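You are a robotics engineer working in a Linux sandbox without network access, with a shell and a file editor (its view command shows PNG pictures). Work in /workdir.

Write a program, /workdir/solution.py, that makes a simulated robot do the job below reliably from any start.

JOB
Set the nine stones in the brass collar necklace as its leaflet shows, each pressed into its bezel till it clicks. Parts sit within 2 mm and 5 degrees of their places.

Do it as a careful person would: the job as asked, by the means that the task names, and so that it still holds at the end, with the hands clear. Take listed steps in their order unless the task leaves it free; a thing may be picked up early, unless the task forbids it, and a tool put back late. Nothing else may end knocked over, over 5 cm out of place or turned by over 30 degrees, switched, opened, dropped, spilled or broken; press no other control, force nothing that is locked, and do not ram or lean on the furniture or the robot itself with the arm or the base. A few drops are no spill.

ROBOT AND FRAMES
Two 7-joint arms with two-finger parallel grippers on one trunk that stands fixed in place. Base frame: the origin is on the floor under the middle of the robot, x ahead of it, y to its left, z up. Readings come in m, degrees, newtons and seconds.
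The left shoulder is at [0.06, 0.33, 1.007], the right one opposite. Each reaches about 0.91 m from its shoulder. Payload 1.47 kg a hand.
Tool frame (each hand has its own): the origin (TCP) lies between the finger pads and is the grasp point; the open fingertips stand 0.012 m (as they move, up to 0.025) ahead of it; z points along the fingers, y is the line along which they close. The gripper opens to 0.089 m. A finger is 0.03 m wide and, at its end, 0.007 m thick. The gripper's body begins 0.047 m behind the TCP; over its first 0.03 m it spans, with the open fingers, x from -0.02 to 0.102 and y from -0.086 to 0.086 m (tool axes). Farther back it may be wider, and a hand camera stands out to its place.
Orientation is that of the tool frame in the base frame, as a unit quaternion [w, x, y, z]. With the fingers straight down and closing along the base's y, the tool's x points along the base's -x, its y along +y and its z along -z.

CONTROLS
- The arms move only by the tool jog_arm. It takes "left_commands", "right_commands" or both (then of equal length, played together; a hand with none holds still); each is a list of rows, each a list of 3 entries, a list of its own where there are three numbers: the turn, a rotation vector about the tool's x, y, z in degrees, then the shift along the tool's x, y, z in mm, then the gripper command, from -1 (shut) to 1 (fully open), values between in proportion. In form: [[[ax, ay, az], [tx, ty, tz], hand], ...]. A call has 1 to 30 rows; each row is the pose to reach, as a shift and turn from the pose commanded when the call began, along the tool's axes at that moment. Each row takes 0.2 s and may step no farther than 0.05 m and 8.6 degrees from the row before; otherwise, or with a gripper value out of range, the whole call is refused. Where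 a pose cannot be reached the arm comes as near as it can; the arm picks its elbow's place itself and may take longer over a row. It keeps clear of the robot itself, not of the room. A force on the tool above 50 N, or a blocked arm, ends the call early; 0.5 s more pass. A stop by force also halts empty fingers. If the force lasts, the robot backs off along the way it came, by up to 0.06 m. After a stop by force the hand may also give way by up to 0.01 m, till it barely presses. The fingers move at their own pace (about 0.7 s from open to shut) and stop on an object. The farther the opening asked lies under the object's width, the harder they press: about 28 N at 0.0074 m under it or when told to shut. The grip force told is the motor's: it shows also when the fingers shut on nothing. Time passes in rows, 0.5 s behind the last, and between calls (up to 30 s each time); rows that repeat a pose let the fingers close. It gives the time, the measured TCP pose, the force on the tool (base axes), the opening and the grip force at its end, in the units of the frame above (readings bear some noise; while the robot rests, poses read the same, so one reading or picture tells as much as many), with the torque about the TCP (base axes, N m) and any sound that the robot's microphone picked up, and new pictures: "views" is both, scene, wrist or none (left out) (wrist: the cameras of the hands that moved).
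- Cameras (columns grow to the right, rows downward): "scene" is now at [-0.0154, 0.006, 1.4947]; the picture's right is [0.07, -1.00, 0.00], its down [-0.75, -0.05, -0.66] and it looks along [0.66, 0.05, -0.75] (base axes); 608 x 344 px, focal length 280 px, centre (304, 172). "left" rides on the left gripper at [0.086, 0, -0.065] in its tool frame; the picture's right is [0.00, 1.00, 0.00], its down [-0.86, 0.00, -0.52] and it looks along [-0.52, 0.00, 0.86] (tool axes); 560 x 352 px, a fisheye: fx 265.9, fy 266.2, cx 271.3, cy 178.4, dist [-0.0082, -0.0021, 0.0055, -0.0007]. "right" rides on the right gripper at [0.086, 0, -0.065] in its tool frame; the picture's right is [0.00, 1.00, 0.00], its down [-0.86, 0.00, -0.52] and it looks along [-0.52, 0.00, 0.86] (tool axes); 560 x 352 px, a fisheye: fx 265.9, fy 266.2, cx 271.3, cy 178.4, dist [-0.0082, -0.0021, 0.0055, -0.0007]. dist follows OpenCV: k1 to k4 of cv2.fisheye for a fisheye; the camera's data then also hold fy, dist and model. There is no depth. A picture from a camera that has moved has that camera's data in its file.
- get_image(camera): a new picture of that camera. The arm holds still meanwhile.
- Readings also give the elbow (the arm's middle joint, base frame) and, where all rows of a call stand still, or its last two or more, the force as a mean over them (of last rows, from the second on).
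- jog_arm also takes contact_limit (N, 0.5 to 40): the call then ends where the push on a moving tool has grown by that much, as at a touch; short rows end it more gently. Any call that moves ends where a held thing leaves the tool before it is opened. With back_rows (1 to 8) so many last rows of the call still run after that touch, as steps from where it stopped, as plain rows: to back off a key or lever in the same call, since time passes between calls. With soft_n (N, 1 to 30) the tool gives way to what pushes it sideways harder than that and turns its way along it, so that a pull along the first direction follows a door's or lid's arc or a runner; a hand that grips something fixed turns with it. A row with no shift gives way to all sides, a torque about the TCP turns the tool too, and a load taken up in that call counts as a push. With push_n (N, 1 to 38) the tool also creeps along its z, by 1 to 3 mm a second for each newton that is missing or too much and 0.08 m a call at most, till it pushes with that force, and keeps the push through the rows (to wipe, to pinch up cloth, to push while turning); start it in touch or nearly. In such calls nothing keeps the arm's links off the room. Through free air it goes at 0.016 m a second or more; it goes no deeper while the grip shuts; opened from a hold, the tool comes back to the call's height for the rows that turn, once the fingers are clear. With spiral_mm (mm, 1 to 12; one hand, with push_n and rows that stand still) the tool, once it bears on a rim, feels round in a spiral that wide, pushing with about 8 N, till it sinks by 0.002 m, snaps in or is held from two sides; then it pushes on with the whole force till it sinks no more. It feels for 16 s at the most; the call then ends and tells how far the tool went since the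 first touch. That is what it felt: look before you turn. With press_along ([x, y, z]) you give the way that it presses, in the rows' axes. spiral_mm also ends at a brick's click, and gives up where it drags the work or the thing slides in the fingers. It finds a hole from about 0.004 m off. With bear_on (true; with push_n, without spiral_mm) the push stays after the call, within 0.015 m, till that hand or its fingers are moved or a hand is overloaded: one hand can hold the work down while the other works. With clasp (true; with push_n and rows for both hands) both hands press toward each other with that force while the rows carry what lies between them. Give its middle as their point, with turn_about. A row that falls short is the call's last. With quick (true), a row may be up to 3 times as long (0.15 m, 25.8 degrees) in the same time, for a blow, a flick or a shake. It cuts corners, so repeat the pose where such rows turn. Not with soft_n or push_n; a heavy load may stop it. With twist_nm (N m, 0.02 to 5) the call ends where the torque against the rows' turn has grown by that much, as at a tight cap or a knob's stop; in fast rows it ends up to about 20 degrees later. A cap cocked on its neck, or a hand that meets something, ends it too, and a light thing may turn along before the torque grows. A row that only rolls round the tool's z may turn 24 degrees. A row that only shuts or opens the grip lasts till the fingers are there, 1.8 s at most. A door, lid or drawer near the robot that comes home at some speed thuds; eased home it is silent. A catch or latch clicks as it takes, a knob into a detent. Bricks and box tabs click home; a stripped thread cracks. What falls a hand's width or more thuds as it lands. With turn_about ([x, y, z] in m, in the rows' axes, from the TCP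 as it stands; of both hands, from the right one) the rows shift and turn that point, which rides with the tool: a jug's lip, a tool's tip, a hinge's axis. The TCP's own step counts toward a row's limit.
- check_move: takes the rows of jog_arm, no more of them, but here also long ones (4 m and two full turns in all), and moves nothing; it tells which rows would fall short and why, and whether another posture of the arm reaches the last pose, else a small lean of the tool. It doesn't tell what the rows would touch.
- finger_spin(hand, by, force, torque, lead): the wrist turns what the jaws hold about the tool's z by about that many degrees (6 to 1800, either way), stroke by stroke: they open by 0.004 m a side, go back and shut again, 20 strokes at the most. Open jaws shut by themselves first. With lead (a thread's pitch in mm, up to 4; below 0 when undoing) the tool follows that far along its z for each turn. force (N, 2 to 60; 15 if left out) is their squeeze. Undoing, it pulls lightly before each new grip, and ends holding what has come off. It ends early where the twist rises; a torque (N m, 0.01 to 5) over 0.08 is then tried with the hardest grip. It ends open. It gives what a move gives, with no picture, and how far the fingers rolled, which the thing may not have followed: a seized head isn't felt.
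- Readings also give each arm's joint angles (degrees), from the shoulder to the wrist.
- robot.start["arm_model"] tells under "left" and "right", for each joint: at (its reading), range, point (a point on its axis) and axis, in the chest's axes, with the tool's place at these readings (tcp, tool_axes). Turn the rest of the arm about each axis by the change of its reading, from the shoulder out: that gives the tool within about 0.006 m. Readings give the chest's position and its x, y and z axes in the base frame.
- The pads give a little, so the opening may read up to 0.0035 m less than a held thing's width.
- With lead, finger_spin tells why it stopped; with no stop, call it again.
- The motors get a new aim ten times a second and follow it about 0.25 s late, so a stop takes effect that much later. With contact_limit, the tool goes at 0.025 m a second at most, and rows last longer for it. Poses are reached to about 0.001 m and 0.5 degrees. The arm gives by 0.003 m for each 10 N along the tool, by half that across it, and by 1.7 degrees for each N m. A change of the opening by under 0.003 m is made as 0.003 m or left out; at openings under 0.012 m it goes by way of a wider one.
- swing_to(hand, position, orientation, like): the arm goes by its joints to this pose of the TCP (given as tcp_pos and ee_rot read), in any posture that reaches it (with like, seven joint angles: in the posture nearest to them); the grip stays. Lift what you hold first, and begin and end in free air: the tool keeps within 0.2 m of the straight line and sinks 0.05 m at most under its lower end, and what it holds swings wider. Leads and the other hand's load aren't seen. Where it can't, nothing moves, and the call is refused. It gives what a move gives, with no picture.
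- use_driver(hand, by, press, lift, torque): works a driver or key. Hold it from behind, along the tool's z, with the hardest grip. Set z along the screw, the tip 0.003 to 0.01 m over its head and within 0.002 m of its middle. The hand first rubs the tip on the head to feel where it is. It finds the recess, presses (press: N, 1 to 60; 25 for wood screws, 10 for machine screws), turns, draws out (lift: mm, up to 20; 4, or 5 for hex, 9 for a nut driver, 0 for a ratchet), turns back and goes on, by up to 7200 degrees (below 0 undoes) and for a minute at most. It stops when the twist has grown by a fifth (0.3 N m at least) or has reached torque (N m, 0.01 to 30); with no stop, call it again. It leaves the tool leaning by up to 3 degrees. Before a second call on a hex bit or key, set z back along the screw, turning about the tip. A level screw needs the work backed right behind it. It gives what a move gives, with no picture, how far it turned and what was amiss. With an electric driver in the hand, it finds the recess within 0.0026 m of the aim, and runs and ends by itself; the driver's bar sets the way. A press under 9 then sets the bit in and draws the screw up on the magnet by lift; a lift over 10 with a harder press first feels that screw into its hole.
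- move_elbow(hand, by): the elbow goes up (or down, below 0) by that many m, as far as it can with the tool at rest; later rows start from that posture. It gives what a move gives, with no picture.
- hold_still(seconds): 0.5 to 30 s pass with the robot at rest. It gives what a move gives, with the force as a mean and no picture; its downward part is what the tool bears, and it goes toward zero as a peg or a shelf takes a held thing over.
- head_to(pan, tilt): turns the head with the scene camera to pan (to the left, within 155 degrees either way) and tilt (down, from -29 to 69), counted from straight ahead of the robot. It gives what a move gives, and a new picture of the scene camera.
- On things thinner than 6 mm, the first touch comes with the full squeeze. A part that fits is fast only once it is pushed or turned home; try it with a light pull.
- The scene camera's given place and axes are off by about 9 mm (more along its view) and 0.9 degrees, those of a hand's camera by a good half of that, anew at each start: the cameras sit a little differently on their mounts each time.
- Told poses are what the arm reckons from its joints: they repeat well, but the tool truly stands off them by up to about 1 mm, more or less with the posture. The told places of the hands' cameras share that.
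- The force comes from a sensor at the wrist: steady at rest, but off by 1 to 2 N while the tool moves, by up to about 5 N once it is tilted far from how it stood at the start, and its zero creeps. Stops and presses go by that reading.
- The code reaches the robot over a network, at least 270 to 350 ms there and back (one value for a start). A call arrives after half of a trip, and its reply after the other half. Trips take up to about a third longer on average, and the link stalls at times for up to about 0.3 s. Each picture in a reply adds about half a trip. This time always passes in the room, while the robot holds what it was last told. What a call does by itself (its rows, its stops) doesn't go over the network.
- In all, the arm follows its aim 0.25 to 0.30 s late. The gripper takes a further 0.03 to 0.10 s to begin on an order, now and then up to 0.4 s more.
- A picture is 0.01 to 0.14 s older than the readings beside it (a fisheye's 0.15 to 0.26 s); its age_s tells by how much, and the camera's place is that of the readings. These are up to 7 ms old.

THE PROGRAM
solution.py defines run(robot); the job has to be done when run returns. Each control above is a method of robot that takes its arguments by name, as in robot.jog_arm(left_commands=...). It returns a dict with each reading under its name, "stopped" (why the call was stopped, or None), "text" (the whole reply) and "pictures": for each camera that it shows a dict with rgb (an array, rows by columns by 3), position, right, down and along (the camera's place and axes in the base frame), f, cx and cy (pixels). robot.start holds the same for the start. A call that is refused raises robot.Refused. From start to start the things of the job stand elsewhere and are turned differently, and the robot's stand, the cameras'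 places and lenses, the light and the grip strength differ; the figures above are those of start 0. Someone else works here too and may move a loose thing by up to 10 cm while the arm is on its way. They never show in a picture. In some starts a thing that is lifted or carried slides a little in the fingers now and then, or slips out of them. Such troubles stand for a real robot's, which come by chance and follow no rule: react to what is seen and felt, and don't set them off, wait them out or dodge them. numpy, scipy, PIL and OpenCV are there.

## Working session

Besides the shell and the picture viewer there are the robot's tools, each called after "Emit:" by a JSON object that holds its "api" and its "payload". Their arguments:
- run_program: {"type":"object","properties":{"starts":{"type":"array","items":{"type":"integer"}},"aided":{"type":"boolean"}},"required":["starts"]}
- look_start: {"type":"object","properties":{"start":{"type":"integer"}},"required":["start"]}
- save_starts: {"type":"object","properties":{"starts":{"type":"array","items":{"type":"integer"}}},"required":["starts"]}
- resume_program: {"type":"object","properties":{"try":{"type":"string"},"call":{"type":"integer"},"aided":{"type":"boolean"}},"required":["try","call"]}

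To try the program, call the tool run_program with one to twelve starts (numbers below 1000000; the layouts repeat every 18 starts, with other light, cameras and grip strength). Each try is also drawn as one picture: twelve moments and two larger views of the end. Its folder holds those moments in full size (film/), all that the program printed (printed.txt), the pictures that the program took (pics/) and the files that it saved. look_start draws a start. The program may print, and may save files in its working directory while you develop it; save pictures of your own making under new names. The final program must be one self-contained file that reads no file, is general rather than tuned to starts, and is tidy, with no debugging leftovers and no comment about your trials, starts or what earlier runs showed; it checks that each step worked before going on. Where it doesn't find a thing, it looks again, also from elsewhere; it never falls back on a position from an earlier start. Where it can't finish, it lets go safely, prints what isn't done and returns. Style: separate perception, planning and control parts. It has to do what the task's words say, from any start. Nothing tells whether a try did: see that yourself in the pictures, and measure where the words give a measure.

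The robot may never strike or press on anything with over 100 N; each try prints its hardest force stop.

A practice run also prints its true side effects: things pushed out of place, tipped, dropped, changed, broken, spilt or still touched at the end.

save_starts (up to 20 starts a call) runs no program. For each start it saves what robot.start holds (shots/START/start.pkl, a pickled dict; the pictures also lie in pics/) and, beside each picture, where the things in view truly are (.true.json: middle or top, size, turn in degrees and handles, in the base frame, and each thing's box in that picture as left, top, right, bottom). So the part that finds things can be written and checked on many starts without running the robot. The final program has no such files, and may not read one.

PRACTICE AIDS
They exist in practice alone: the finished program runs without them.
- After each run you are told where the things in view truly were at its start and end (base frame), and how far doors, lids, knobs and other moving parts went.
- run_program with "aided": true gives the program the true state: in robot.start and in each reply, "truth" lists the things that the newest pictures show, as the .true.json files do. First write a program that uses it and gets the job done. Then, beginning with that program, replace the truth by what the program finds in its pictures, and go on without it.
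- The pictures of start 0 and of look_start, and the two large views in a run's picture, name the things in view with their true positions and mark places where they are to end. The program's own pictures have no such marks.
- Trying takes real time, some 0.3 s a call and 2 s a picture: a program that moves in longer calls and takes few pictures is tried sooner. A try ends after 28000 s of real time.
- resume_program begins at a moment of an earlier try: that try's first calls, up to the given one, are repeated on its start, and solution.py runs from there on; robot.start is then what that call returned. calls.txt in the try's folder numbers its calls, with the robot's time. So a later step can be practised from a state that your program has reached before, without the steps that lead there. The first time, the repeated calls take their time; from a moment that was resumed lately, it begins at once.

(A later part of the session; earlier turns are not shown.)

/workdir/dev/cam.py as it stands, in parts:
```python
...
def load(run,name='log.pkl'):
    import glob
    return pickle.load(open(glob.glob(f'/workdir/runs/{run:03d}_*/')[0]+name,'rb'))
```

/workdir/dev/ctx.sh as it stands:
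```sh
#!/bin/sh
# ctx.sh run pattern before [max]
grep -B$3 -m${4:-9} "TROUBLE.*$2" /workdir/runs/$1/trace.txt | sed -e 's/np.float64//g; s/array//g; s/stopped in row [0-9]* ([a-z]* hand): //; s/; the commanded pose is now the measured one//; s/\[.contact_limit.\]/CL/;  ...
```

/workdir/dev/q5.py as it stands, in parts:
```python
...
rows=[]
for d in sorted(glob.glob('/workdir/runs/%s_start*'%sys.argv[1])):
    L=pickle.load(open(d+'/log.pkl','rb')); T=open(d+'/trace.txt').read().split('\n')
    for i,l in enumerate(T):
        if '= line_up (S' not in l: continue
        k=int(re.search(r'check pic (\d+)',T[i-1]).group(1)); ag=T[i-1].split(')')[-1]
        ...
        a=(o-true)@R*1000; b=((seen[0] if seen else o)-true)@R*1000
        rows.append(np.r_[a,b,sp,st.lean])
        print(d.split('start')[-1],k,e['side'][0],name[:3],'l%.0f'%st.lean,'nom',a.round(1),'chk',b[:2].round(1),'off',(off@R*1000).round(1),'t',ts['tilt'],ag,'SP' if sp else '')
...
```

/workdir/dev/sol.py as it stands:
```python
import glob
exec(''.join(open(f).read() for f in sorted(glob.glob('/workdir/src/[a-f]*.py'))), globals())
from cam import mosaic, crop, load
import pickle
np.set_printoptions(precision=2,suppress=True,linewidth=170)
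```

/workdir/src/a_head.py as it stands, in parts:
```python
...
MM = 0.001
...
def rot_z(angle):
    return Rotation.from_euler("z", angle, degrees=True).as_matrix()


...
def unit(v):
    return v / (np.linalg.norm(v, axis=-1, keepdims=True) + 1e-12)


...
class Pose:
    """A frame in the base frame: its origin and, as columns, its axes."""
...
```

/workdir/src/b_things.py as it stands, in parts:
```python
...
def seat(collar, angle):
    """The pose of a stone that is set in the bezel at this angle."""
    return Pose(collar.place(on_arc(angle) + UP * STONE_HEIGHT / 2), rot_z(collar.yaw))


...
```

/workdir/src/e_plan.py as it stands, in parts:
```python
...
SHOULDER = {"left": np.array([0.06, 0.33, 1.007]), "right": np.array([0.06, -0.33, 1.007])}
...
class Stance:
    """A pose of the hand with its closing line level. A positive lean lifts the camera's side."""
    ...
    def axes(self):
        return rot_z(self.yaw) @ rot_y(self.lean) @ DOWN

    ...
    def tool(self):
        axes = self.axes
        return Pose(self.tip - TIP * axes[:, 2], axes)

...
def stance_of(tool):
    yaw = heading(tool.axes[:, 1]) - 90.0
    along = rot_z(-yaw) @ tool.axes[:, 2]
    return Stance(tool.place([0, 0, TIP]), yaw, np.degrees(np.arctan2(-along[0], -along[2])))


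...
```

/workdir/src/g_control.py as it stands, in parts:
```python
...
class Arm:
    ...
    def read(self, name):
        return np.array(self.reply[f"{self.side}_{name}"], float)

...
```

```bash
cd /workdir/dev && python3 q5.py 013 2>&1 | tail -60
```

```text
0 27 l pur l6 nom [-1.6  0.6  0.5] chk [-0.3  0.7] off [ 1.2 -0.  -0.5] t 0  [0.52, 0.52] 
0 33 l pin l12 nom [ 0.1 -0.8  0.5] chk [-0.5 -0.6] off [ 0.4  0.5 -0.2] t 0  [0.6, 0.6] SP
0 56 r pin l0 nom [-0.8 -0.8  1.2] chk [-0.5 -0.3] off [ 0.9  0.6 -0.7] t 0  [0.63, 0.63] SP
0 106 r gre l6 nom [0.9 0.1 0.7] chk [-0.9  0.3] off [-0.5  0.2 -0.1] t 0  [0.55, 0.55] 
0 129 l gre l18 nom [0.1 0.7 0.1] chk [0.2 0.9] off [ 0.4 -0.3 -0.2] t 0  [0.65, 0.65] 
0 135 r whi l-0 nom [-0.5 -1.1  0.5] chk [-1.1 -0.8] off [ 0.7  0.6 -0.1] t 0  [0.5, 0.5] SP
0 149 l whi l12 nom [ 1.2  0.5 -0.2] chk [1.1 0.4] off [-0.8 -1.   0.1] t 0  [0.6, 0.6] SP
0 165 l red l12 nom [ 0.8  0.6 -0.2] chk [0.2 0.3] off [-0.2 -1.1 -0.3] t 0  [0.64, 0.64] SP
0 187 r red l0 nom [ 1.6 -0.   0.3] chk [0.6 0.4] off [-0.9 -0.1 -0.1] t 0  [0.64, 0.64] SP
1 22 l pur l-0 nom [ 0.4 -1.2  1.2] chk [ 0.3 -0.3] off [-0.1  1.  -0.9] t 0  [0.54, 0.55] 
1 28 r pin l-1 nom [1.1 0.3 1.4] chk [ 0.  -0.1] off [ 0.3 -0.9 -0.2] t 0  [0.57, 0.57] 
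1 39 l pin l0 nom [0.6 0.1 1.2] chk [-0.1 -0.1] off [-0.6 -0.6 -0.6] t 0  [0.61, 0.62] 
1 45 l gre l6 nom [ 1.  -1.1 -0. ] chk [ 0.2 -0.4] off [-0.5  1.2 -0.2] t 1  [0.54, 0.56] 
1 51 r gre l6 nom [ 1.3 -0.5 -0.3] chk [ 0.8 -0.7] off [-1.4  0.   0.2] t 1  [0.54, 0.56] SP
1 65 r gre l6 nom [-0.  -0.9  0.5] chk [-0.3 -0.9] off [-1.2 -0.   0.3] t 0  [0.62, 0.62] 
1 71 r whi l-0 nom [1.9 0.3 0.9] chk [1.2 0.6] off [-0.7 -0.9 -0.1] t 0  [0.63, 0.63] 
1 77 l whi l-0 nom [-0.8 -0.9 -0.2] chk [-0.  -0.3] off [ 0.3 -0.2 -0.4] t 0  [0.67, 0.67] 
1 83 r red l0 nom [ 0.8 -0.5  1.1] chk [-0.4 -0.5] off [-0.9 -0.4 -0.1] t 1  [0.64, 0.64] 
1 89 l red l0 nom [-0.6  0.9  0.2] chk [-1.1  0.8] off [0.3 0.1 0. ] t 0  [0.67, 0.67] SP
14 22 l pur l0 nom [0.4 0.  1.5] chk [-0.8  0.5] off [ 0.5 -0.  -0.9] t 0  [0.63, 0.63] 
14 28 r pin l18 nom [1.5 0.  0.4] chk [ 0.3 -0.1] off [-0.3  0.2 -0.1] t 0  [0.52, 0.52] SP
14 46 l pin l0 nom [-0.8 -0.2  1. ] chk [-0.4 -0.4] off [ 0.8  1.1 -0.3] t 0  [0.54, 0.54] SP
14 77 l gre l6 nom [1.5 0.3 0.4] chk [0.9 0.1] off [-1.2  0.5 -0.6] t 0  [0.6, 0.59] SP
14 91 l gre l6 nom [ 0.6  0.6 -0.2] chk [0.8 0.3] off [-1.  -0.3  0. ] t 0  [0.52, 0.52] 
14 102 l whi l-0 nom [1.1 0.1 0.5] chk [1.3 0. ] off [-1.1 -0.1 -0.5] t 1  [0.51, 0.49] 
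14 115 l whi l0 nom [0.4 0.6 1.1] chk [-1.  -0.6] off [-0.4 -0.  -0.2] t 0  [0.45, 0.46] 
14 126 r red l12 nom [ 1.1 -0.2  0.1] chk [ 0.9 -0.4] off [-0.7 -0.3 -0.1] t 1  [0.67, 0.67] SP
16 22 l pur l-0 nom [ 0.8 -0.4  1.1] chk [ 0.  -0.2] off [-0.9  0.5 -0.4] t 0  [0.5, 0.5] 
16 35 r pin l-0 nom [3.3 0.5 0.8] chk [3.3 0.5] off [-1.4 -0.5 -0.4] t 0 [111 212]     check pic 35 None [0.37, 0.4] 
16 41 l pin l-6 nom [-1.1 -0.5 -0. ] chk [-0.3  0.1] off [0.5 1.  0.2] t 1  [0.5, 0.5] SP
16 69 r gre l6 nom [ 0.6 -0.3  1.2] chk [ 0.5 -0.6] off [-0.6 -0.1 -0.2] t 0  [0.61, 0.61] 
16 80 r gre l6 nom [-0.1  0.9  1.4] chk [-0.8  0.6] off [ 0.8 -0.6 -0.3] t 0  [0.58, 0.58] 
16 91 r whi l0 nom [ 0.8 -0.3  1.4] chk [0.2 0.4] off [-0.1  0.3 -0.5] t 0  [0.56, 0.56] 
16 97 r whi l-0 nom [0.8 0.4 0.3] chk [0.8 1.2] off [-0.3 -0.9 -0.1] t 0  [0.48, 0.48] SP
16 123 r red l-0 nom [ 1.3 -0.5  0.3] chk [ 1.2 -0.2] off [-0.8  0.4 -0.3] t 0  [0.54, 0.53] 
16 134 r red l-0 nom [0.5 1.  0.5] chk [0.2 0.6] off [-0.2 -0.7  0.3] t 0  [0.57, 0.57] SP
2 30 l pur l-0 nom [-1.2  0.7  1.7] chk [-1.9  0.5] off [ 0.2 -0.2 -1. ] t 1  [0.52, 0.53] 
2 36 r pin l-0 nom [1.2 0.3 0.1] chk [1.2 0.3] off [-0.9  0.2 -0.6] t 0 [120 227]     check pic 36 None [0.39, 0.39] 
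2 42 l pin l0 nom [ 0.1  0.2 -0.2] chk [0.8 0.5] off [-0.1  0.3 -0.8] t 0  [0.63, 0.63] 
2 48 r gre l6 nom [ 0.8 -0.1  0.7] chk [0.6 0.4] off [-0.2  0.8 -0.3] t 0  [0.59, 0.59] SP
2 66 l gre l6 nom [-0.4 -0.3  0.4] chk [-0.6 -0. ] off [-0.1  0.2 -0.4] t 0  [0.67, 0.66] SP
2 87 r whi l-0 nom [ 1.4 -0.4  0.3] chk [ 1.4 -0.7] off [-1.2  1.2  0.1] t 0  [0.51, 0.5] SP
2 101 l whi l0 nom [ 0.5 -0.2 -0.2] chk [0.6 0. ] off [-0.7  0.5  0.2] t 0  [0.58, 0.57] 
2 107 r red l-0 nom [ 0.8 -0.9  0.8] chk [ 0.8 -0.6] off [-0.2  1.8 -0.5] t 0  [0.76, 0.76] 
2 130 l red l0 nom [-0.5 -0.8  0.2] chk [-0.   0.2] off [ 0.1  0.3 -0.7] t 0  [0.71, 0.73] 
4 27 r pur l-0 nom [0.3 0.2 0. ] chk [0.1 0.7] off [ 0.2  1.4 -0.2] t 0  [0.64, 0.63] 
4 33 r pin l0 nom [0.2 0.1 0.2] chk [0.4 0.3] off [-0.8  0.4 -0.1] t 0  [0.49, 0.49] 
4 44 r pin l-0 nom [-0.   0.5  1.3] chk [-0.5  0.6] off [-1.  -0.3 -0.2] t 0  [0.49, 0.49] 
4 50 r gre l-6 nom [ 0.8  0.5 -0.4] chk [0.7 0.9] off [0.2 1.  0.3] t 0  [0.57, 0.57] 
4 56 l gre l-6 nom [-0.2 -0.5  0.2] chk [-0.4 -0.3] off [ 0.6  1.2 -0.2] t 1  [0.51, 0.49] 
4 62 r whi l-6 nom [ 0.2 -1.   0.7] chk [ 0.5 -0.5] off [-1.2  0.8 -0.2] t 0  [0.54, 0.54] 
4 68 l whi l0 nom [ 0.4  0.8 -0.1] chk [ 0.1 -0.1] off [-0.1 -0.5  0.1] t 0  [0.48, 0.44] SP
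4 97 r red l-6 nom [-0.1  0.6  0.2] chk [-0.6  0.6] off [1.3 1.2 0.5] t 1  [0.69, 0.69] 
4 108 r red l0 nom [ 0.3 -0.9  0.6] chk [-0.3 -1.1] off [ 1.4  1.4 -0.5] t 0  [0.76, 0.76] 
[ 0.46 -0.06  0.51  0.17  0.06  0.51  0.35  2.24] [0.86 0.6  0.54 0.83 0.52 0.54 0.48 5.34]
```

```bash
cd /workdir && ls runs/013_start14; sed -n 826,838p runs/013_start14/calls.txt | cut -c1-250; grep -n "^\[83[0-9] \|^\[84[0-9] " runs/013_start14/trace.txt | cut -c1-200; for s in 0 1 14 16 2; do grep -B1 "fell short" runs/013_start$s/trace.txt | cut -c1-120; done
```

```text
calls.txt
film
film.png
log.pkl
pics
printed.txt
solution.py
trace.txt
826 1685.4 s jog_arm
827 1685.8 s get_image
828 1690.2 s jog_arm
829 1691.5 s move_elbow
830 1694.8 s jog_arm
831 1695.2 s get_image
832 1697.3 s jog_arm
833 1697.6 s get_image
834 1700.2 s jog_arm
835 1701.4 s swing_to
836 1704.4 s jog_arm
837 1704.7 s get_image
838 1706.9 s jog_arm
628:[834 1700] !! TROUBLE the right arm fell short
629:[834 1700] > overview (0)
630:[835 1701]      swing_to r [43. 34. -3.] -> [43. 34. -3.] 
631:[843 1712]   = overview ()
632:[843 1712]     collar P([563.5  91.5 772.4] y-199.3 t0.1) 174 moved [0.2 0.5 0.4] -0.01
633:[843 1712]     seen (red[573. 116. 780.]0.53)
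634:[844 1719] > overview (0)
[204 397]     opening 26.1 -> 26.4 S([600.7 -39.8 777.7] y153.3 l0.5)
[205 399] !! TROUBLE the right arm fell short
--
[382 729]     opening 88.8 -> 88.8 S([358.1 469.7 969.8] y74.7 l0.2)
[385 736] !! TROUBLE the left arm fell short
--
[490 955]     opening 26.5 -> 26.4 S([545.9   9.5 776.8] y107.2 l-0.2)
[491 956] !! TROUBLE the right arm fell short
--
[1144 2132]     seen (white[775.  37. 780.]0.67, red[743.   8. 780.]0.39, white[769. -43. 780.]0.20)
[1145 2137] !! TROUBLE the right arm fell short
[224 443]     opening 23.1 -> 23.7 S([ 550.8 -114.   780.1] y-174.5 l6.4)
[225 445] !! TROUBLE the right arm fell short
[528 1106]     opening 23.1 -> 22.8 S([666.3  59.4 780.8] y160.7 l12.2)
[529 1107] !! TROUBLE the right arm fell short
--
[829 1692]      move_elbow r [ 11. -34. -30.] -> [  5. -32. -25.] 
[834 1700] !! TROUBLE the right arm fell short
--
[1004 2030] > overview (0)
[1009 2039] !! TROUBLE the right arm fell short
--
[1138 2292]      move_elbow r [ 12. -34. -31.] -> [  6. -32. -26.] 
[1143 2301] !! TROUBLE the right arm fell short
[583 1196]     opening 23.0 -> 22.8 S([571.4  -7.3 778.6] y170.9 l0.6)
[584 1197] !! TROUBLE the right arm fell short
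[199 402]     opening 23.0 -> 22.3 S([564.4 -48.6 777.2] y-177.5 l5.9)
[200 404] !! TROUBLE the right arm fell short
--
[257 530]     opening 23.0 -> 22.3 S([565.   94.4 778.3] y-178.4 l5.6)
[258 532] !! TROUBLE the left arm fell short
--
[339 711]     opening 26.2 -> 26.3 S([577.1 -69.4 777.6] y132.2 l0.9)
[340 712] !! TROUBLE the right arm fell short
```

```bash
cd /workdir/dev && cat > q7.py <<'EOF'
from sol import *
import re,sys
for d in sorted(glob.glob('/workdir/runs/%s_start*'%sys.argv[1])):
    T=open(d+'/trace.txt').read().split('\n')
    for i,l in enumerate(T):
        if '= line_up (S' not in l: continue
        m=re.search(r'S\(\[(.*?)\] y(\S+) l(\S+)\), (\S+)\)',l); tip=np.array(m.group(1).split(),float); st=Stance(tip*MM,float(m.group(2)),float(m.group(3)))
        R=rot_z(st.yaw); out=[]; sp=False
        for x in T[i+1:i+8]:
            m2=re.search(r"jog (\w) \[(.*?)\] \[(.*?)\] F \[(.*?)\]",x)
            if not m2: break
            side={'l':'left','r':'right'}[m2.group(1)]
            p=np.array(m2.group(3).split(),float)-st.tool.origin*1000
            sp|='spiral' in m2.group(2)
            out.append(('S' if 'spiral' in x else '')+str((p@R).round(1)).replace('  ',' ')+('snap' if 'snap' in x else ''))
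        o=unit((st.tip-SHOULDER[side])*[1,1,0])@R
        if sp or len(sys.argv)>2: print(d.split('start')[-1],side[0],m.group(4),'l%.0f'%st.lean,'out',o[:2].round(1),' '.join(out),re.search(r'\) (\d+) moved (.*)',T[i-2]).groups())
EOF
python3 q7.py 013 all | cut -c1-210
```

```text
0 l 0 l6 out [-0.6 -0.8] [-0.2 -0.6 0.9] [-0.3 -0.5 0.9] ('118', '[-0.2  0.3 -0.5] 0.01')
0 l 24.5 l12 out [-1.  -0.2] [-1.1 -0.3 3.1] [-1.2 -0.3 3.3] S[-0.3 -0.2 -0.3]snap ('83', '[ 0.4 -0.3 -0.2] -0.01')
0 r -24.5 l0 out [-0.6 -0.8] [-0.3 0.1 2.8] [-0.2 -0.  2.8] S[5.6 3.3 1.5] ('143', '[-0.4 -0.9 -0.7] -0.01')
0 r -46.1 l6 out [-0.5  0.8] [-0.6 0.5 0.9] [-0.7 0.5 0.9] ('160', '[ 0.1 -0.9 -0.1] -0.12')
0 l 46.1 l18 out [-0.5 -0.9] [ 0.2 -0.3 0.7] [ 0.2 -0.3 0.7] ('129', '[ 0.4  0.3 -0.2] 0.05')
0 r -67 l0 out [ 0.3 -0.9] [ 0.5 -1.2 3.5] [ 0.6 -1.4 3.7] S[-1.7 3.8 0.8] ('164', '[-1.1  0.  -0.1] -0.03')
0 l 67 l12 out [-0.9  0.5] [-2.2 -0.5 3.8] [-2.5 -0.3 3.8] S[ 2.  0.4 -0.4] ('57', '[0.2 0.7 0.1] 0.01')
0 l 88 l12 out [-0.9  0.4] [-0.2 0.2 2.3] [-0.4 0.8 3.1] [-0.4 0.8 3.1] S[ 0.1 0.1 -0.6]snap [ 0.4 0.6 24. ] ('66', '[ 0.7 -1.  -0.3] -0.02')
0 r -88 l0 out [-0.7  0.7] [-0.7 0.1 2.5] [-0.7 0.2 2.6] S[0.1 1. 1.2] ('118', '[-0.2 -0.5 -0.1] -0.08')
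1 l 0 l0 out [-0.7  0.7] [-0.1 0.2 1.3] [-0.6 0.5 1.3] ('178', '[-0.3 -0.6 -0.9] 0.04')
1 r 24.5 l0 out [ 0.4 -0.9] [ 0.2 -0.  1.3] [ 0.3 -0.2 1.3] ('126', '[ 0.5  0.9 -0.2] -0.01')
1 l -24.5 l0 out [ 0.1 -1. ] [0.2 0.1 1.5] [ 0.3 -0.  1.5] ('152', '[-0.2 -0.6 -0.6] -0.04')
1 l -46.1 l6 out [-0.8  0.6] [-0.6 0.1 0.8] [-0.6 0.1 0.8] ('167', '[ 0.1 -0.6 -0.2] -0.03')
1 r 46.1 l6 out [-0.9 -0.3] [-1.3 -1.4 3.8] [-1.6 -1.4 3.8] S[3.1 0.4 0.4] ('139', '[0.8 1.2 0.2] 0.02')
1 r 46.1 l6 out [-0.9 -0.3] [-0.6 -0.  1.2] [-0.5 -0.1 1.2] ('134', '[ 0.4 -0.9  0.3] -0.02')
1 r 67 l0 out [-0.2 -1. ] [-0.4 -0.3 1.4] [-0.4 -0.3 1.4] ('87', '[ 0.1 -0.2 -0.1] 0.04')
1 l -67 l0 out [ 0.5 -0.9] [ 1.2 -0.1 1.8] [ 1.2 -0.1 1.8] ('115', '[-1.1 -0.4 -0.4] -0.00')
1 r 88 l0 out [-1.  -0.3] [-0.5 0.2 1.5] [-0.6 0.2 1.5] ('95', '[ 1.2  0.7 -0.1] -0.02')
1 l -88 l0 out [-0.9  0.5] [-1.2 0.8 3.1] [-1.2 0.8 3.1] S[-2.1 -2.5 0.6] ('121', '[-0.9 -0.5  0. ] -0.05')
14 l 0 l0 out [-0.1  1. ] [-0.2 0.2 1.7] [-0.2 0.2 1.7] ('165', '[ 0.  -0.  -0.9] 0.02')
14 r -24.5 l18 out [-1.  -0.2] [ 2. -1.6 4.2] [ 1.9 -1.6 4.2] S[2.4 2. 0.6] ('94', '[ 0.9  0.6 -0.1] 0.01')
14 l 24.5 l0 out [-0.9 -0.3] [-0.3 -0.1 2.9] [-0.3 -0.1 2.7] S[ 4.9 -0.5 1.2] ('128', '[-0.3  0.5 -0.3] -0.05')
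14 l 46.1 l6 out [ 0. -1.] [ 0.2 -1.4 4.3] [ 0.2 -1.4 4.2] S[-0.1 -0.2 0.2]snap ('170', '[ 0.2 -0.2 -0.6] 0.08')
14 l -46.1 l6 out [ 0. -1.] [-0.3 -0.1 0.7] [-0.2 -0.4 0.7] ('152', '[ 1.   0.5 -0. ] 0.01')
14 l 67 l0 out [ 0.5 -0.9] [-0.4 -0.3 1.3] [-0.4 -0.3 1.3] ('125', '[-0.8 -0.1 -0.5] 0.03')
14 l -67 l0 out [-0.5 -0.9] [-1. -0.5 1.4] [-1. -0.4 1.4] ('118', '[ 0.6 -0.1 -0.2] 0.02')
14 r -88 l12 out [-0.6 -0.8] [-2.6 -0.8 4.1] [-2.3 -0.9 4.1] S[ 6.5 -4.6 -0.2] ('61', '[ 1.2  0.3 -0.1] 0.02')
16 l 0 l0 out [-0.8  0.6] [-0.2 0.2 1.3] [-0.3 0.3 1.3] ('152', '[-0.4 -0.4 -0.4] -0.00')
16 r 24.5 l0 out [ 0.3 -0.9] [0.5 0.2 1.3] [0.5 0.3 1.3] ('115', '[ 0.4 -0.3 -0.4] 0.10')
16 l -24.5 l-6 out [0.6 0.8] [-0.3 1.5 3.5] [-0.3 1.5 3.5] S[-2.8 -0.2 0.3] ('119', '[ 0.6 -0.3  0.2] -0.02')
16 r 46.1 l6 out [-0.9 -0.5] [-1. -0.  1.7] [-1. -0.  1.7] ('160', '[ 0.6 -0.  -0.2] 0.05')
16 r -46.1 l6 out [-0.7 -0.7] [-1.  0.1 1.5] [-1. -0.  1.5] ('149', '[ 0.   1.  -0.3] 0.06')
16 r 67 l0 out [-0.1 -1. ] [-0.6 -0.3 3.7] [-0.4 -1.1 4.4] [-0.5 -0.7 3.6] [-0.6 -0.8 2. ] ('80', '[ 0.3 -0.1 -0.5] 0.03')
16 r -67 l0 out [-1.  -0.2] [-0.8 0.7 3.2] [-0.8 0.7 3.1] S[ 0.5 0.8 -0.5]snap [ 0.8 1.6 27.3] ('120', '[-0.4  0.6 -0.1] 0.06')
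16 r 88 l0 out [-0.9 -0.4] [-0.3 0.4 1.1] [-0.3 0.3 1.1] ('107', '[ 0.4  0.4 -0.3] 0.00')
16 r -88 l0 out [-0.7 -0.7] [ 1.4 -1.6 4. ] [ 1.4 -1.8 4. ] S[3.1 4.3 0.6] ('109', '[0.3 0.8 0.3] -0.02')
2 l 0 l0 out [-0.8  0.6] [-0.7 0.3 2.5] [-0.6 0.3 2.5] ('182', '[ 0.2  0.9 -1. ] 0.04')
2 r 24.5 l0 out [ 0.3 -0.9] [ 0.2 -0.4 -0. ] [ 0.3 -0.4 -0. ] ('119', '[-0.2 -0.6 -0.6] 0.07')
2 l -24.5 l0 out [ 0. -1.] [ 0.9 -0.3 0.2] [ 0.9 -0.3 0.2] ('140', '[-0.4  0.9 -0.8] -0.03')
2 r 46.1 l6 out [-0.9 -0.5] [-0.8 -0.2 3.2] [-0.7 -0.1 3.5] S[ 3.1 -2.8 0.8] ('137', '[ 0.2 -0.6 -0.3] 0.14')
2 l -46.1 l6 out [-0.9  0.5] [-2. -1.7 3.9] [-2.2 -1.6 3.9] S[ 1.4 -2.1 0.5] ('151', '[ 0.4  1.1 -0.4] -0.13')
2 r 67 l0 out [-0.3 -1. ] [ 1.8 -0.2 4. ] [ 1.7 -0.5 4. ] S[2.7 4.7 0.6] ('80', '[-0.7 -0.8  0.1] 0.08')
2 l -67 l0 out [-0.6  0.8] [ 0.7 -0.4 0.3] [0.5 0.1 0.3] ('113', '[1.2 1.4 0.2] -0.12')
2 r 88 l0 out [-0.9 -0.5] [-0.3 -0.1 2.5] [-0.1 -0.1 2.1] ('92', '[-0.6 -1.5 -0.5] 0.03')
2 l -88 l0 out [-0.9  0.3] [-0.3 0.7 0.9] [-0.5 0.7 0.9] ('120', '[-0.4 -0.3 -0.7] -0.11')
4 r 0 l0 out [-0.1  1. ] [-0.3 0.1 1. ] [-0.3 0.2 1. ] ('143', '[ 0.6  0.2 -0.2] 0.00')
4 r 24.5 l0 out [-0.9 -0.4] [ 0.4 -0.2 2.6] [ 0.5 -0.3 2.3] ('118', '[-0.3 -0.7 -0.1] -0.03')
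4 r -24.5 l0 out [-0.8 -0.6] [ 0.9 -0.  1.1] [0.9 0.1 1.1] ('131', '[ 0.1 -0.  -0.2] -0.01')
4 r 46.1 l-6 out [-0.  1.] [ 0.1 -0.4 -0.4] [ 0.1 -0.4 -0.4] ('155', '[0.1 0.1 0.3] 0.03')
4 l -46.1 l-6 out [0.9 0.4] [0.1 0.2 1.3] [0.1 0.2 1.3] ('147', '[-0.7 -0.6 -0.2] -0.03')
4 r 67 l-6 out [-1.  0.] [-0.  0.3 1.1] [-0.1 0.4 1.1] ('79', '[ 0.2 -0.1 -0.2] 0.00')
4 l -67 l0 out [-1.  -0.1] [-1.8 -1.9 3.9] [-2. -1.8 3.9] S[ 0.7 -1.2 -0.5]snap ('136', '[0.  0.2 0.1] 0.02')
4 r 88 l-6 out [0.1 1. ] [ 0.3 -0.6 0.3] [ 0.2 -0.4 0.3] ('140', '[-1.  -1.4  0.5] 0.04')
4 r -88 l0 out [0.1 1. ] [-0. -0.2 1.4] [-0. -0.2 1.4] ('153', '[ 0.7 -0.5 -0.5] -0.07')
```

```bash
cd /workdir/dev && cat > q8.py <<'EOF'
from sol import *
import re,sys
for d in sorted(glob.glob('/workdir/runs/%s_start*'%sys.argv[1])):
    L=pickle.load(open(d+'/log.pkl','rb')); T=open(d+'/trace.txt').read().split('\n')
    for i,l in enumerate(T):
        if '= line_up (S' not in l: continue
        k=int(re.search(r'check pic (\d+)',T[i-1]).group(1))
        m=re.search(r'P\(\[(.*?)\] y(\S+).*moved \[(.*?)\] (\S+)',T[i-2]); c=Pose((np.array(m.group(1).split(),float)-np.array(m.group(3).split(),float))*MM,rot_z(float(m.group(2))-float(m.group(4))))
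        e=L[k]; name,o,ax,seen=e['check']; tool=Pose(*e['tool'])
        m=re.search(r'S\(\[(.*?)\] y(\S+) l(\S+)\), (\S+)\)',l); tip=np.array(m.group(1).split(),float); st=Stance(tip*MM,float(m.group(2)),float(m.group(3)))
        R=rot_z(st.yaw); err=(o-seat(c,float(m.group(4))).origin)@R*1000; err[2]=stance_of(tool).tip[2]*1000-808
        m2=re.search(r"jog (\w) \[(.*?)\] \[(.*?)\] F \[(.*?)\]",T[i+1]); p=(np.array(m2.group(3).split(),float)-st.tool.origin*1000)@R
        drot=Rotation.from_matrix(st.axes.T@tool.axes).as_rotvec(degrees=True)
        print(d.split('start')[-1],e['side'][0],name[:3],'track',err.round(1),'rot',drot.round(1),'touch',p.round(1),'SP' if any('spiral' in x for x in T[i:i+6]) else '')
EOF
python3 q8.py 013 | cut -c1-210
```

```text
0 l pur track [-0.2 -0.2 -0.5] rot [-0.  -0.2  0.2] touch [-0.2 -0.6  0.9] 
0 l pin track [-1.   0.2 -0. ] rot [-0.2  0.1  0.2] touch [-1.1 -0.3  3.1] SP
0 r pin track [-0.1 -0.3 -0.4] rot [ 0.2  0.2 -0. ] touch [-0.3  0.1  2.8] SP
0 r gre track [ 0.   0.7 -0.4] rot [-0.3 -0.1  0.6] touch [-0.6  0.5  0.9] 
0 l gre track [ 0.1  0.1 -0.3] rot [ 1.1  0.1 -2.5] touch [ 0.2 -0.3  0.7] 
0 r whi track [ 1.2 -1.2 -0.1] rot [ 0.3 -0.2 -0.1] touch [ 0.5 -1.2  3.5] SP
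0 l whi track [-2.3 -0.1  0.4] rot [-0.1  0.3 -0.2] touch [-2.2 -0.5  3.8] SP
0 l red track [-0.4  1.4  0.4] rot [-0.4  0.4  1.5] touch [-0.2  0.2  2.3] SP
0 r red track [-0.6  0.5 -0.7] rot [-0.2  0.1 -3.9] touch [-0.7  0.1  2.5] SP
1 l pur track [-0.2 -0.2  0.4] rot [-0.2 -0.1 -2.1] touch [-0.1  0.2  1.3] 
1 r pin track [1.5 0.1 1.9] rot [ 0.4 -0.6 -0.1] touch [ 0.2 -0.   1.3] 
1 l pin track [ 1.  -0.2  0.2] rot [-0.2  0.2 -0.2] touch [0.2 0.1 1.5] 
1 l gre track [-1.4  0.1  0.4] rot [ 0.2  0.3 -0.6] touch [-0.6  0.1  0.8] 
1 r gre track [-1.5 -1.3  1.7] rot [0.3 0.4 0.7] touch [-1.3 -1.4  3.8] SP
1 r gre track [0.5 0.2 0. ] rot [-0.2 -0.3  2.9] touch [-0.6 -0.   1.2] 
1 r whi track [ 0.4 -0.7  0.2] rot [-0.  -0.3 -0.3] touch [-0.4 -0.3  1.4] 
1 l whi track [ 1.2 -1.1 -2. ] rot [-0.  -0.3 -0. ] touch [ 1.2 -0.1  1.8] 
1 r red track [-0.8 -0.3  0.3] rot [0.5 0.  1.6] touch [-0.5  0.2  1.5] 
1 l red track [-1.3  0.7  1. ] rot [ 0.1  0.1 -0.1] touch [-1.2  0.8  3.1] SP
14 l pur track [ 0.   0.1 -0.1] rot [ 0.1  0.1 -0.9] touch [-0.2  0.2  1.7] 
14 r pin track [ 2.8 -1.7 -2. ] rot [ 0.2 -0.3 -0. ] touch [ 2.  -1.6  4.2] SP
14 l pin track [-1.   0.5  1.2] rot [-0.1  0.1  0.1] touch [-0.3 -0.1  2.9] SP
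14 l gre track [ 0.6 -1.7  0.1] rot [ 0.3  0.1 -6.1] touch [ 0.2 -1.4  4.3] SP
14 l gre track [-0.3 -0.1 -0.1] rot [ 0.4 -0.1 -2.1] touch [-0.3 -0.1  0.7] 
14 l whi track [-0.5 -0.3 -2.1] rot [ 0.   0.  -0.1] touch [-0.4 -0.3  1.3] 
14 l whi track [-1.   0.2  1.3] rot [0.3 0.  0.1] touch [-1.  -0.5  1.4] 
14 r red track [-1.8 -0.6  1.8] rot [0.  0.1 0.9] touch [-2.6 -0.8  4.1] SP
16 l pur track [ 0.5 -0.1 -0. ] rot [0.  0.  1.3] touch [-0.2  0.2  1.3] 
16 r pin track [ 1.2  0.6 -0.6] rot [ 0.3 -0.3  0.1] touch [0.5 0.2 1.3] 
16 l pin track [-0.1  1.6 -0.2] rot [-0.5  0.2  0.2] touch [-0.3  1.5  3.5] SP
16 r gre track [-1.3  0.   0.4] rot [ 0.3 -0.   0.6] touch [-1.  -0.   1.7] 
16 r gre track [-0.8 -0.1 -1.4] rot [-0.2  0.1  1.5] touch [-1.   0.1  1.5] 
16 r whi track [-0.5 -1.2  0. ] rot [ 0.1  0.4 -0.2] touch [-0.6 -0.3  3.7] 
16 r whi track [-1.2  0.6 -0.8] rot [-0.3 -0.1  0.3] touch [-0.8  0.7  3.2] SP
16 r red track [-0.4 -0.1 -0.7] rot [0.  0.  1.2] touch [-0.3  0.4  1.1] 
16 r red track [ 1.9 -1.2  0.9] rot [ 0.1 -0.1 -0.1] touch [ 1.4 -1.6  4. ] SP
2 l pur track [ 0.5  0.8 -0.4] rot [ 0.  -0.1  4. ] touch [-0.7  0.3  2.5] 
2 r pin track [ 0.1 -0.9  0.5] rot [ 0.3 -0.2  0.4] touch [ 0.2 -0.4 -0. ] 
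2 l pin track [ 0.5 -0.4 -0.6] rot [-0.1  0.1 -0.1] touch [ 0.9 -0.3  0.2] 
2 r gre track [-0.7 -0.7 -0.6] rot [ 0.3 -0.2  1.4] touch [-0.8 -0.2  3.2] SP
2 l gre track [-1.9 -1.4  0.6] rot [-0.7  0.1  4.2] touch [-2.  -1.7  3.9] SP
2 r whi track [ 2.3  0.6 -0.5] rot [0.  0.  0.1] touch [ 1.8 -0.2  4. ] SP
2 l whi track [ 0.6 -0.1 -0.3] rot [-0.1  0.2  0.4] touch [ 0.7 -0.4  0.3] 
2 r red track [-0.2 -1.1 -0.1] rot [ 0.1 -0.3 -2.4] touch [-0.3 -0.1  2.5] 
2 l red track [-0.6  0.5  0.4] rot [0.  0.2 2.9] touch [-0.3  0.7  0.9] 
4 r pur track [ 0.  -0.3 -0.5] rot [0.  0.  1.9] touch [-0.3  0.1  1. ] 
4 r pin track [ 0.1  0.3 -0.3] rot [-0.1  0.2 -0. ] touch [ 0.4 -0.2  2.6] 
4 r pin track [ 1.1 -0.3  0.1] rot [-0.1 -0.1  0.1] touch [ 0.9 -0.   1.1] 
4 r gre track [-0.8 -1.3 -0.2] rot [-0.3  0.3 -0.8] touch [ 0.1 -0.4 -0.4] 
4 l gre track [-0.   0.2 -0.6] rot [-0.1  0.1 -0.8] touch [0.1 0.2 1.3] 
4 r whi track [-0.1 -0.3 -0.4] rot [ 0.1 -0.1 -0. ] touch [-0.   0.3  1.1] 
4 l whi track [-1.4 -2.   0.8] rot [ 0.   0.1 -0.2] touch [-1.8 -1.9  3.9] SP
4 r red track [-0.7 -0.9  0.6] rot [-0.1  0.2 -1.6] touch [ 0.3 -0.6  0.3] 
4 r red track [-0.8 -0.2  1.6] rot [-0.1  0.2 -0.2] touch [-0.  -0.2  1.4] 
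```

```bash
cd /workdir/dev && sed -e 's/rows.append(np.r_\[a,b,sp,st.lean\])/rows.append(np.r_[a,b,off@R*1000,seen is not None])/; s/^        print(d.split.*$//; s/^rows=np.array(rows).*$//' q5.py > q9.py && cat >> q9.py <<'EOF'
rows=np.array(rows); rows=rows[rows[:,-1]>0]
a,b,off=rows[:,:3],rows[:,3:6],rows[:,6:9]
print('cov nom,off',[np.cov(a[:,i],off[:,i])[0,1].round(2) for i in range(3)],'chk',[np.cov(b[:,i],off[:,i])[0,1].round(2) for i in range(3)])
for w in (0,.3,.5,.7,1): m=a*(1-w)+b*w; print(w,m.mean(0),m.std(0))
print('chk-nom',(b-a).mean(0),(b-a).std(0))
print(np.corrcoef(np.c_[a,b[:,:2],off].T).round(2))
EOF
python3 q9.py 013
```

```text
cov nom,off [np.float64(-0.36), np.float64(-0.23), np.float64(-0.09)] chk [np.float64(-0.29), np.float64(-0.13), np.float64(-0.09)]
0 [ 0.39 -0.07  0.51] [0.77 0.6  0.55]
0.3 [ 0.3  -0.04  0.51] [0.7  0.55 0.54]
0.5 [ 0.24 -0.01  0.51] [0.68 0.53 0.54]
0.7 [0.18 0.01 0.51] [0.68 0.52 0.54]
1 [0.09 0.05 0.51] [0.71 0.53 0.54]
chk-nom [-0.3   0.12  0.  ] [0.59 0.4  0.01]
[[ 1.    0.04 -0.1   0.69 -0.06 -0.65 -0.17  0.22]
 [ 0.04  1.   -0.05 -0.06  0.75  0.05 -0.55  0.21]
 [-0.1  -0.05  1.   -0.43 -0.11  0.1  -0.11 -0.5 ]
 [ 0.69 -0.06 -0.43  1.    0.01 -0.56 -0.02  0.19]
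 [-0.06  0.75 -0.11  0.01  1.    0.14 -0.35  0.03]
 [-0.65  0.05  0.1  -0.56  0.14  1.    0.25 -0.19]
 [-0.17 -0.55 -0.11 -0.02 -0.35  0.25  1.   -0.05]
 [ 0.22  0.21 -0.5   0.19  0.03 -0.19 -0.05  1.  ]]
```

```bash
cd /workdir && W=190 dev/ctx.sh 013_start0 "does not stay" 16 1; echo; grep TROUBLE runs/013_start*/trace.txt | sed 's/.*start\([0-9]*\).trace.txt:\(\[[0-9]*\).*TROUBLE/\1 \2/' | grep -v "fell short"
```

```text
[734 1449] locate pic 191 [(4, 0.73), (20, 0.5), (5, 0.72), (18, 0.52), (44, 0.47), (0, 0.71)] TRUE ([0.742, 0.009, 0.779], 84.0, 0)
[734 1449] = examine Stone(red P([742.4 8.4 778.6] y-6.5 t0.0) flat=True low 771.1)
[734 1449] > press_home (red, 88)
[735 1452] opening 0.0 -> 0.0 S([754. -97.8 818.2] y-144.0 l12.5)
[737 1454] collar P([646.5 23.1 772.2] y-6.3 t0.0) 31 moved [ 1.2 -0.1 0.2] 0.01
[737 1454] > find_collar ()
[739 1457] collar P([645.4 23.3 772.4] y-6.6 t0.1) 144 moved [0. 0. 0.4] -0.28
[739 1457] collar P([645.4 23.3 772.4] y-6.6 t0.1) 144 moved [-0.4 1. 0.4] -2.64
[741 1460] collar P([646.2 23.4 772.4] y-6.6 t0.0) 31 moved [0.8 0.1 0.4] 0.03
[741 1460] > find_collar ()
[743 1463] collar P([645.5 23.4 772.7] y-6.7 t0.0) 143 moved [0.1 0.1 0.7] -0.05
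[743 1463] collar P([645.5 23.4 772.7] y-6.7 t0.0) 143 moved [-0.3 1.1 0.7] -2.69
[745 1466] collar P([646.2 23.2 772.4] y-6.7 t0.0) 30 moved [ 0.7 -0.2 0.4] 0.03
[745 1466] > find_collar ()
[747 1468] collar P([645.4 23.1 772.1] y-6.6 t0.0) 146 moved [-0.1 -0.3 0.1] 0.08
[747 1468] collar P([645.4 23.1 772.1] y-6.6 t0.0) 146 moved [-0.3 0.7 0.1] -2.61
[747 1468] !! TROUBLE the collar does not stay in one place

0 [130 the pink stone is not down in its bezel
0 [152 the pink stone is not down in its bezel
0 [263 the pink stone did not click
0 [300 the pink stone is stuck
0 [410 the fingers missed the green stone
0 [635 stopped in row 4 (left hand): the held thing left the tool; the commanded pose is now the measured one
0 [747 the collar does not stay in one place
0 [776 the collar does not stay in one place
0 [805 the red stone is not down in its bezel
0 [844 the red stone is not down in its bezel
0 [900 the collar does not stay in one place
0 [966 the collar does not stay in one place
0 [1031 the red stone is not down in its bezel
0 [1108 the red stone is not down in its bezel
0 [1231 the red stone is not down in its bezel
0 [1326 the collar does not stay in one place
0 [1411 the red stone is not down in its bezel
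0 [1507 the collar does not stay in one place
0 [1590 the red stone is not down in its bezel
0 [1686 the collar does not stay in one place
0 [1772 the red stone is not down in its bezel
14 [107 the pink stone is not down in its bezel
14 [130 the pink stone is not down in its bezel
14 [309 the green stone did not click
14 [439 no white stone lies where one was seen
14 [553 the red stone is not down in its bezel
14 [669 stopped in row 13 (left hand): the held thing left the tool; the commanded pose is now the measured one
16 [85 no pink stone lies where one was seen
16 [430 stopped in row 5 (right hand): the held thing left the tool; the commanded pose is now the measured one
16 [472 the white stone did not click
2 [59 stopped in row 5 (left hand): the held thing left the tool; the commanded pose is now the measured one
2 [224 the green stone has moved
2 [432 the red stone is not down in its bezel
2 [452 the red stone is not down in its bezel
4 [328 the white stone is not down in its bezel
4 [361 the white stone did not click
4 [379 no white stone lies where one was seen
```

```bash
cd /workdir && W=170 dev/ctx.sh 013_start0 "fingers missed" 12 1; echo ====; W=170 dev/ctx.sh 013_start2 "has moved" 9 1;  echo ====; W=190 dev/ctx.sh 013_start16 "no pink" 6 1; echo ====; W=190 dev/ctx.sh 013_start14 "no white" 6 1; echo ====; W=190 dev/ctx.sh 013_start4 "no white" 6 1; echo ====; W=170 dev/ctx.sh 013_start2 "red stone is not" 14 2
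```

```text
[395 749] > examine (green[752. 262. 752.]0.34)
[395 749] opening 88.8 -> 88.8 S([526.6 39.2 972.6] y30.1 l10.0)
[402 764] seen (green[752. 261. 752.]0.39, white[696. 298. 752.]0.25)
[402 764] locate pic 115 [(4, 0.71), (8, 0.7), (10, 0.69), (7, 0.72), (68, 0.49), (0, 0.71)] TRUE ([0.751, 0.26, 0.753], 51.0, 0)
[402 764] = examine Stone(green P([751. 261.2 753.3] y50.1 t0.0) flat=True low 745.8)
[402 764] = plan Carry(4.7 left S([758.3 255.1 755.3] y140.1 l18.0) -> S([710.8 -25.1 781.4] y91.2 l18.0) bezel)
[402 764] > pick (Stone(green P([751. 261.2 753.3] y50.1 t0.0) flat=True low 745.8), Carry(4.7 left S([758.3 255.1 755.3] y140.1 l18.0) -> S([710.8 -25.1 781.4] y91.2 l18
[404 768] opening 28.0 -> 28.1 S([763.5 152.6 807.9] y-144.1 l12.0)
[407 774] check pic 116 (([0.1, 0.1, 0. ]), (0.1)) [0.66, 0.66]
[409 780] jog l [] [753.2 259.7 783.9] F [-1.0, -0.6, 5.8] op 0.0129 []
[409 780] opening 0.0 -> 12.9 S([759.3 254.8 760.2] y140.2 l18.2)
[410 782] opening 28.0 -> 27.7 S([759.4 254.8 760.3] y140.3 l18.3)
[410 782] !! TROUBLE the fingers missed the green stone
====
[214 427] opening 88.8 -> 88.9 S([579.2 22.5 873.2] y-29.9 l9.8)
[220 437] collar P([623.7 19.2 772. ] y-91.7 t0.0) 98 moved [-0.6 0.7 -0. ] -0.03
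[220 437] seen (green[555. -48. 780.]0.50)
[220 437] locate pic 56 [(9, 0.54), (12, 0.54), (11, 0.54), (12, 0.53), (46, 0.39)] TRUE ([0.555, -0.049, 0.78], 91.0, 0)
[220 437] = examine Stone(green P([554.4 -49.6 780.4] y-267.8 t12.3) flat=False low 771.0)
[220 437] = plan Carry(2.6 right S([554.7 -50.1 776.7] y92.2 l0.0) -> S([598.5 21.3 775.8] y-90.0 l12.0) pad)
[220 437] > pick (Stone(green P([554.4 -49.6 780.4] y-267.8 t12.3) flat=False low 771.0), Carry(2.6 right S([554.7 -50.1 776.7] y92.2 l0.0) -> S([598.5 21.3 775.8] y-90.0
[221 440] opening 37.7 -> 37.4 S([ 610.5 -144.2 813.6] y-119.7 l0.1)
[224 447] check pic 57 None [0.34, 0.38]
[224 447] !! TROUBLE the green stone has moved
====
[75 140] jog l [] [461.5 -69.3 810.1] F [-1.4, 0.3, 31.4] op 0.0 ['heard: snap']
[77 143] > examine (pink[ 469. -308. 752.]0.34)
[78 148] opening 88.8 -> 88.8 S([ 359.5 -469.6 969.4] y-74.9 l-0.1)
[79 150] move_elbow r [ 39. -48. -49.] -> [ 0. -31. -22.] 
[85 161] seen (red[ 440. -340. 752.]0.43)
[85 161] locate pic 26 [(11, 0.26), (12, 0.27), (12, 0.26), (47, 0.19), (54, 0.19)] TRUE ([0.5, -0.381, 0.753], 124.0, 0)
[85 161] !! TROUBLE no pink stone lies where one was seen
====
[429 878] jog l [] [495.6 151.3 811. ] F [-2.2, 1.5, 22.6] op 0.0 []
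[430 880] jog l [] [494.9 151.7 810. ] F [-0.8, 0.9, 27.0] op 0.0 ['heard: snap']
[432 883] > examine (white[409. 510. 752.]0.19)
[433 886] opening 88.8 -> 88.7 S([495. 151.3 807.7] y40.4 l-0.2)
[439 897] seen ()
[439 897] locate pic 106 [(3, 0.12), (37, 0.21), (37, 0.21), (31, 0.19), (83, 0.25)] TRUE ([0.496, 0.152, 0.779], -107.0, 0)
[439 897] !! TROUBLE no white stone lies where one was seen
====
[371 715] seen (red[543. 235. 752.]0.33, white[621. -75. 780.]0.31, white[544. -27. 780.]0.24)
[371 715] > examine (white[621. -75. 780.]0.31)
[373 723] opening 88.8 -> 88.7 S([ 359.8 -470.5 969.9] y-74.9 l0.2)
[379 732] collar P([ 488.5 -107.1 771.5] y-147.9 t0.0) 153 moved [ 0.4 1.2 -0.5] 0.03
[379 732] seen ()
[379 732] locate pic 84 [(13, 0.19), (23, 0.15), (38, 0.18), (38, 0.15), (113, 0.14)] TRUE ([0.544, -0.028, 0.779], -53.0, 0)
[379 732] !! TROUBLE no white stone lies where one was seen
====
[418 862] check pic 106 (([ 0.1, -0.4, 0. ]), (-0.6)) [0.64, 0.64]
[420 868] opening 0.0 -> 18.0 S([ 641.3 -168. 750.1] y127.5 l-0.2)
[421 870] = pick True
[421 870] > insert ()
[423 872] collar P([619.5 17.8 771.5] y-92.1 t0.1) 92 moved [-0.6 -1.5 -0.5] 0.03
[423 872] check pic 107 (([-0. , 0.3, 0. ]), (2.3)) [0.76, 0.76]
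[423 872] = line_up (S([612.2 -79.2 775.5] y176.2 l0.0), 88)
[425 877] jog r CL [612.5 -79.1 803. ] F [0.2, -0.8, -1.2] op 0.018 ['touch']
[426 879] jog r CL [612.3 -79.1 802.6] F [0.9, -0.2, -1.0] op 0.018 ['touch']
[427 881] opening 23.0 -> 22.7 S([612.1 -78. 778. ] y176.4 l-0.2)
[428 882] = insert 88
[428 882] > press_home (red, 88)
[429 884] opening 0.0 -> 0.0 S([612.3 -78.8 808.1] y176.3 l-0.2)
[431 886] collar P([619.4 17.9 771.6] y-92.1 t0.1) 110 moved [-0.1 0.2 -0.4] -0.01
[432 889] !! TROUBLE the red stone is not down in its bezel
[433 891] > overview (0)
[441 903] = overview ()
[441 903] collar P([619.4 18.2 772.3] y-92.1 t0.0) 153 moved [-0. 0.3 0.3] 0.00
[441 903] seen (red[612. -81. 780.]0.45)
[441 903] > examine (red[612. -81. 780.]0.45)
[442 909] opening 88.8 -> 88.9 S([480. -13.4 973.1] y-30.0 l10.0)
[448 920] collar P([619.2 18. 771.7] y-92.1 t0.2) 120 moved [-0.1 -0.2 -0.3] 0.01
[448 920] seen (red[612. -80. 780.]0.49)
[448 920] locate pic 115 [(3, 0.67), (3, 0.66), (3, 0.66), (4, 0.65), (53, 0.37), (0, 0.65)] TRUE ([0.613, -0.079, 0.78], -93.0, 0)
[448 920] = examine Stone(red P([612.4 -79.9 780. ] y-3.0 t0.0) flat=True low 772.5)
[448 920] > press_home (red, 88)
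[449 923] opening 0.0 -> 0.0 S([ 624. -189.3 814.6] y-144.0 l-0.2)
[451 924] collar P([619.3 18.6 771.5] y-92.0 t0.3) 119 moved [ 0. 0.6 -0.5] 0.03
[452 928] !! TROUBLE the red stone is not down in its bezel
```

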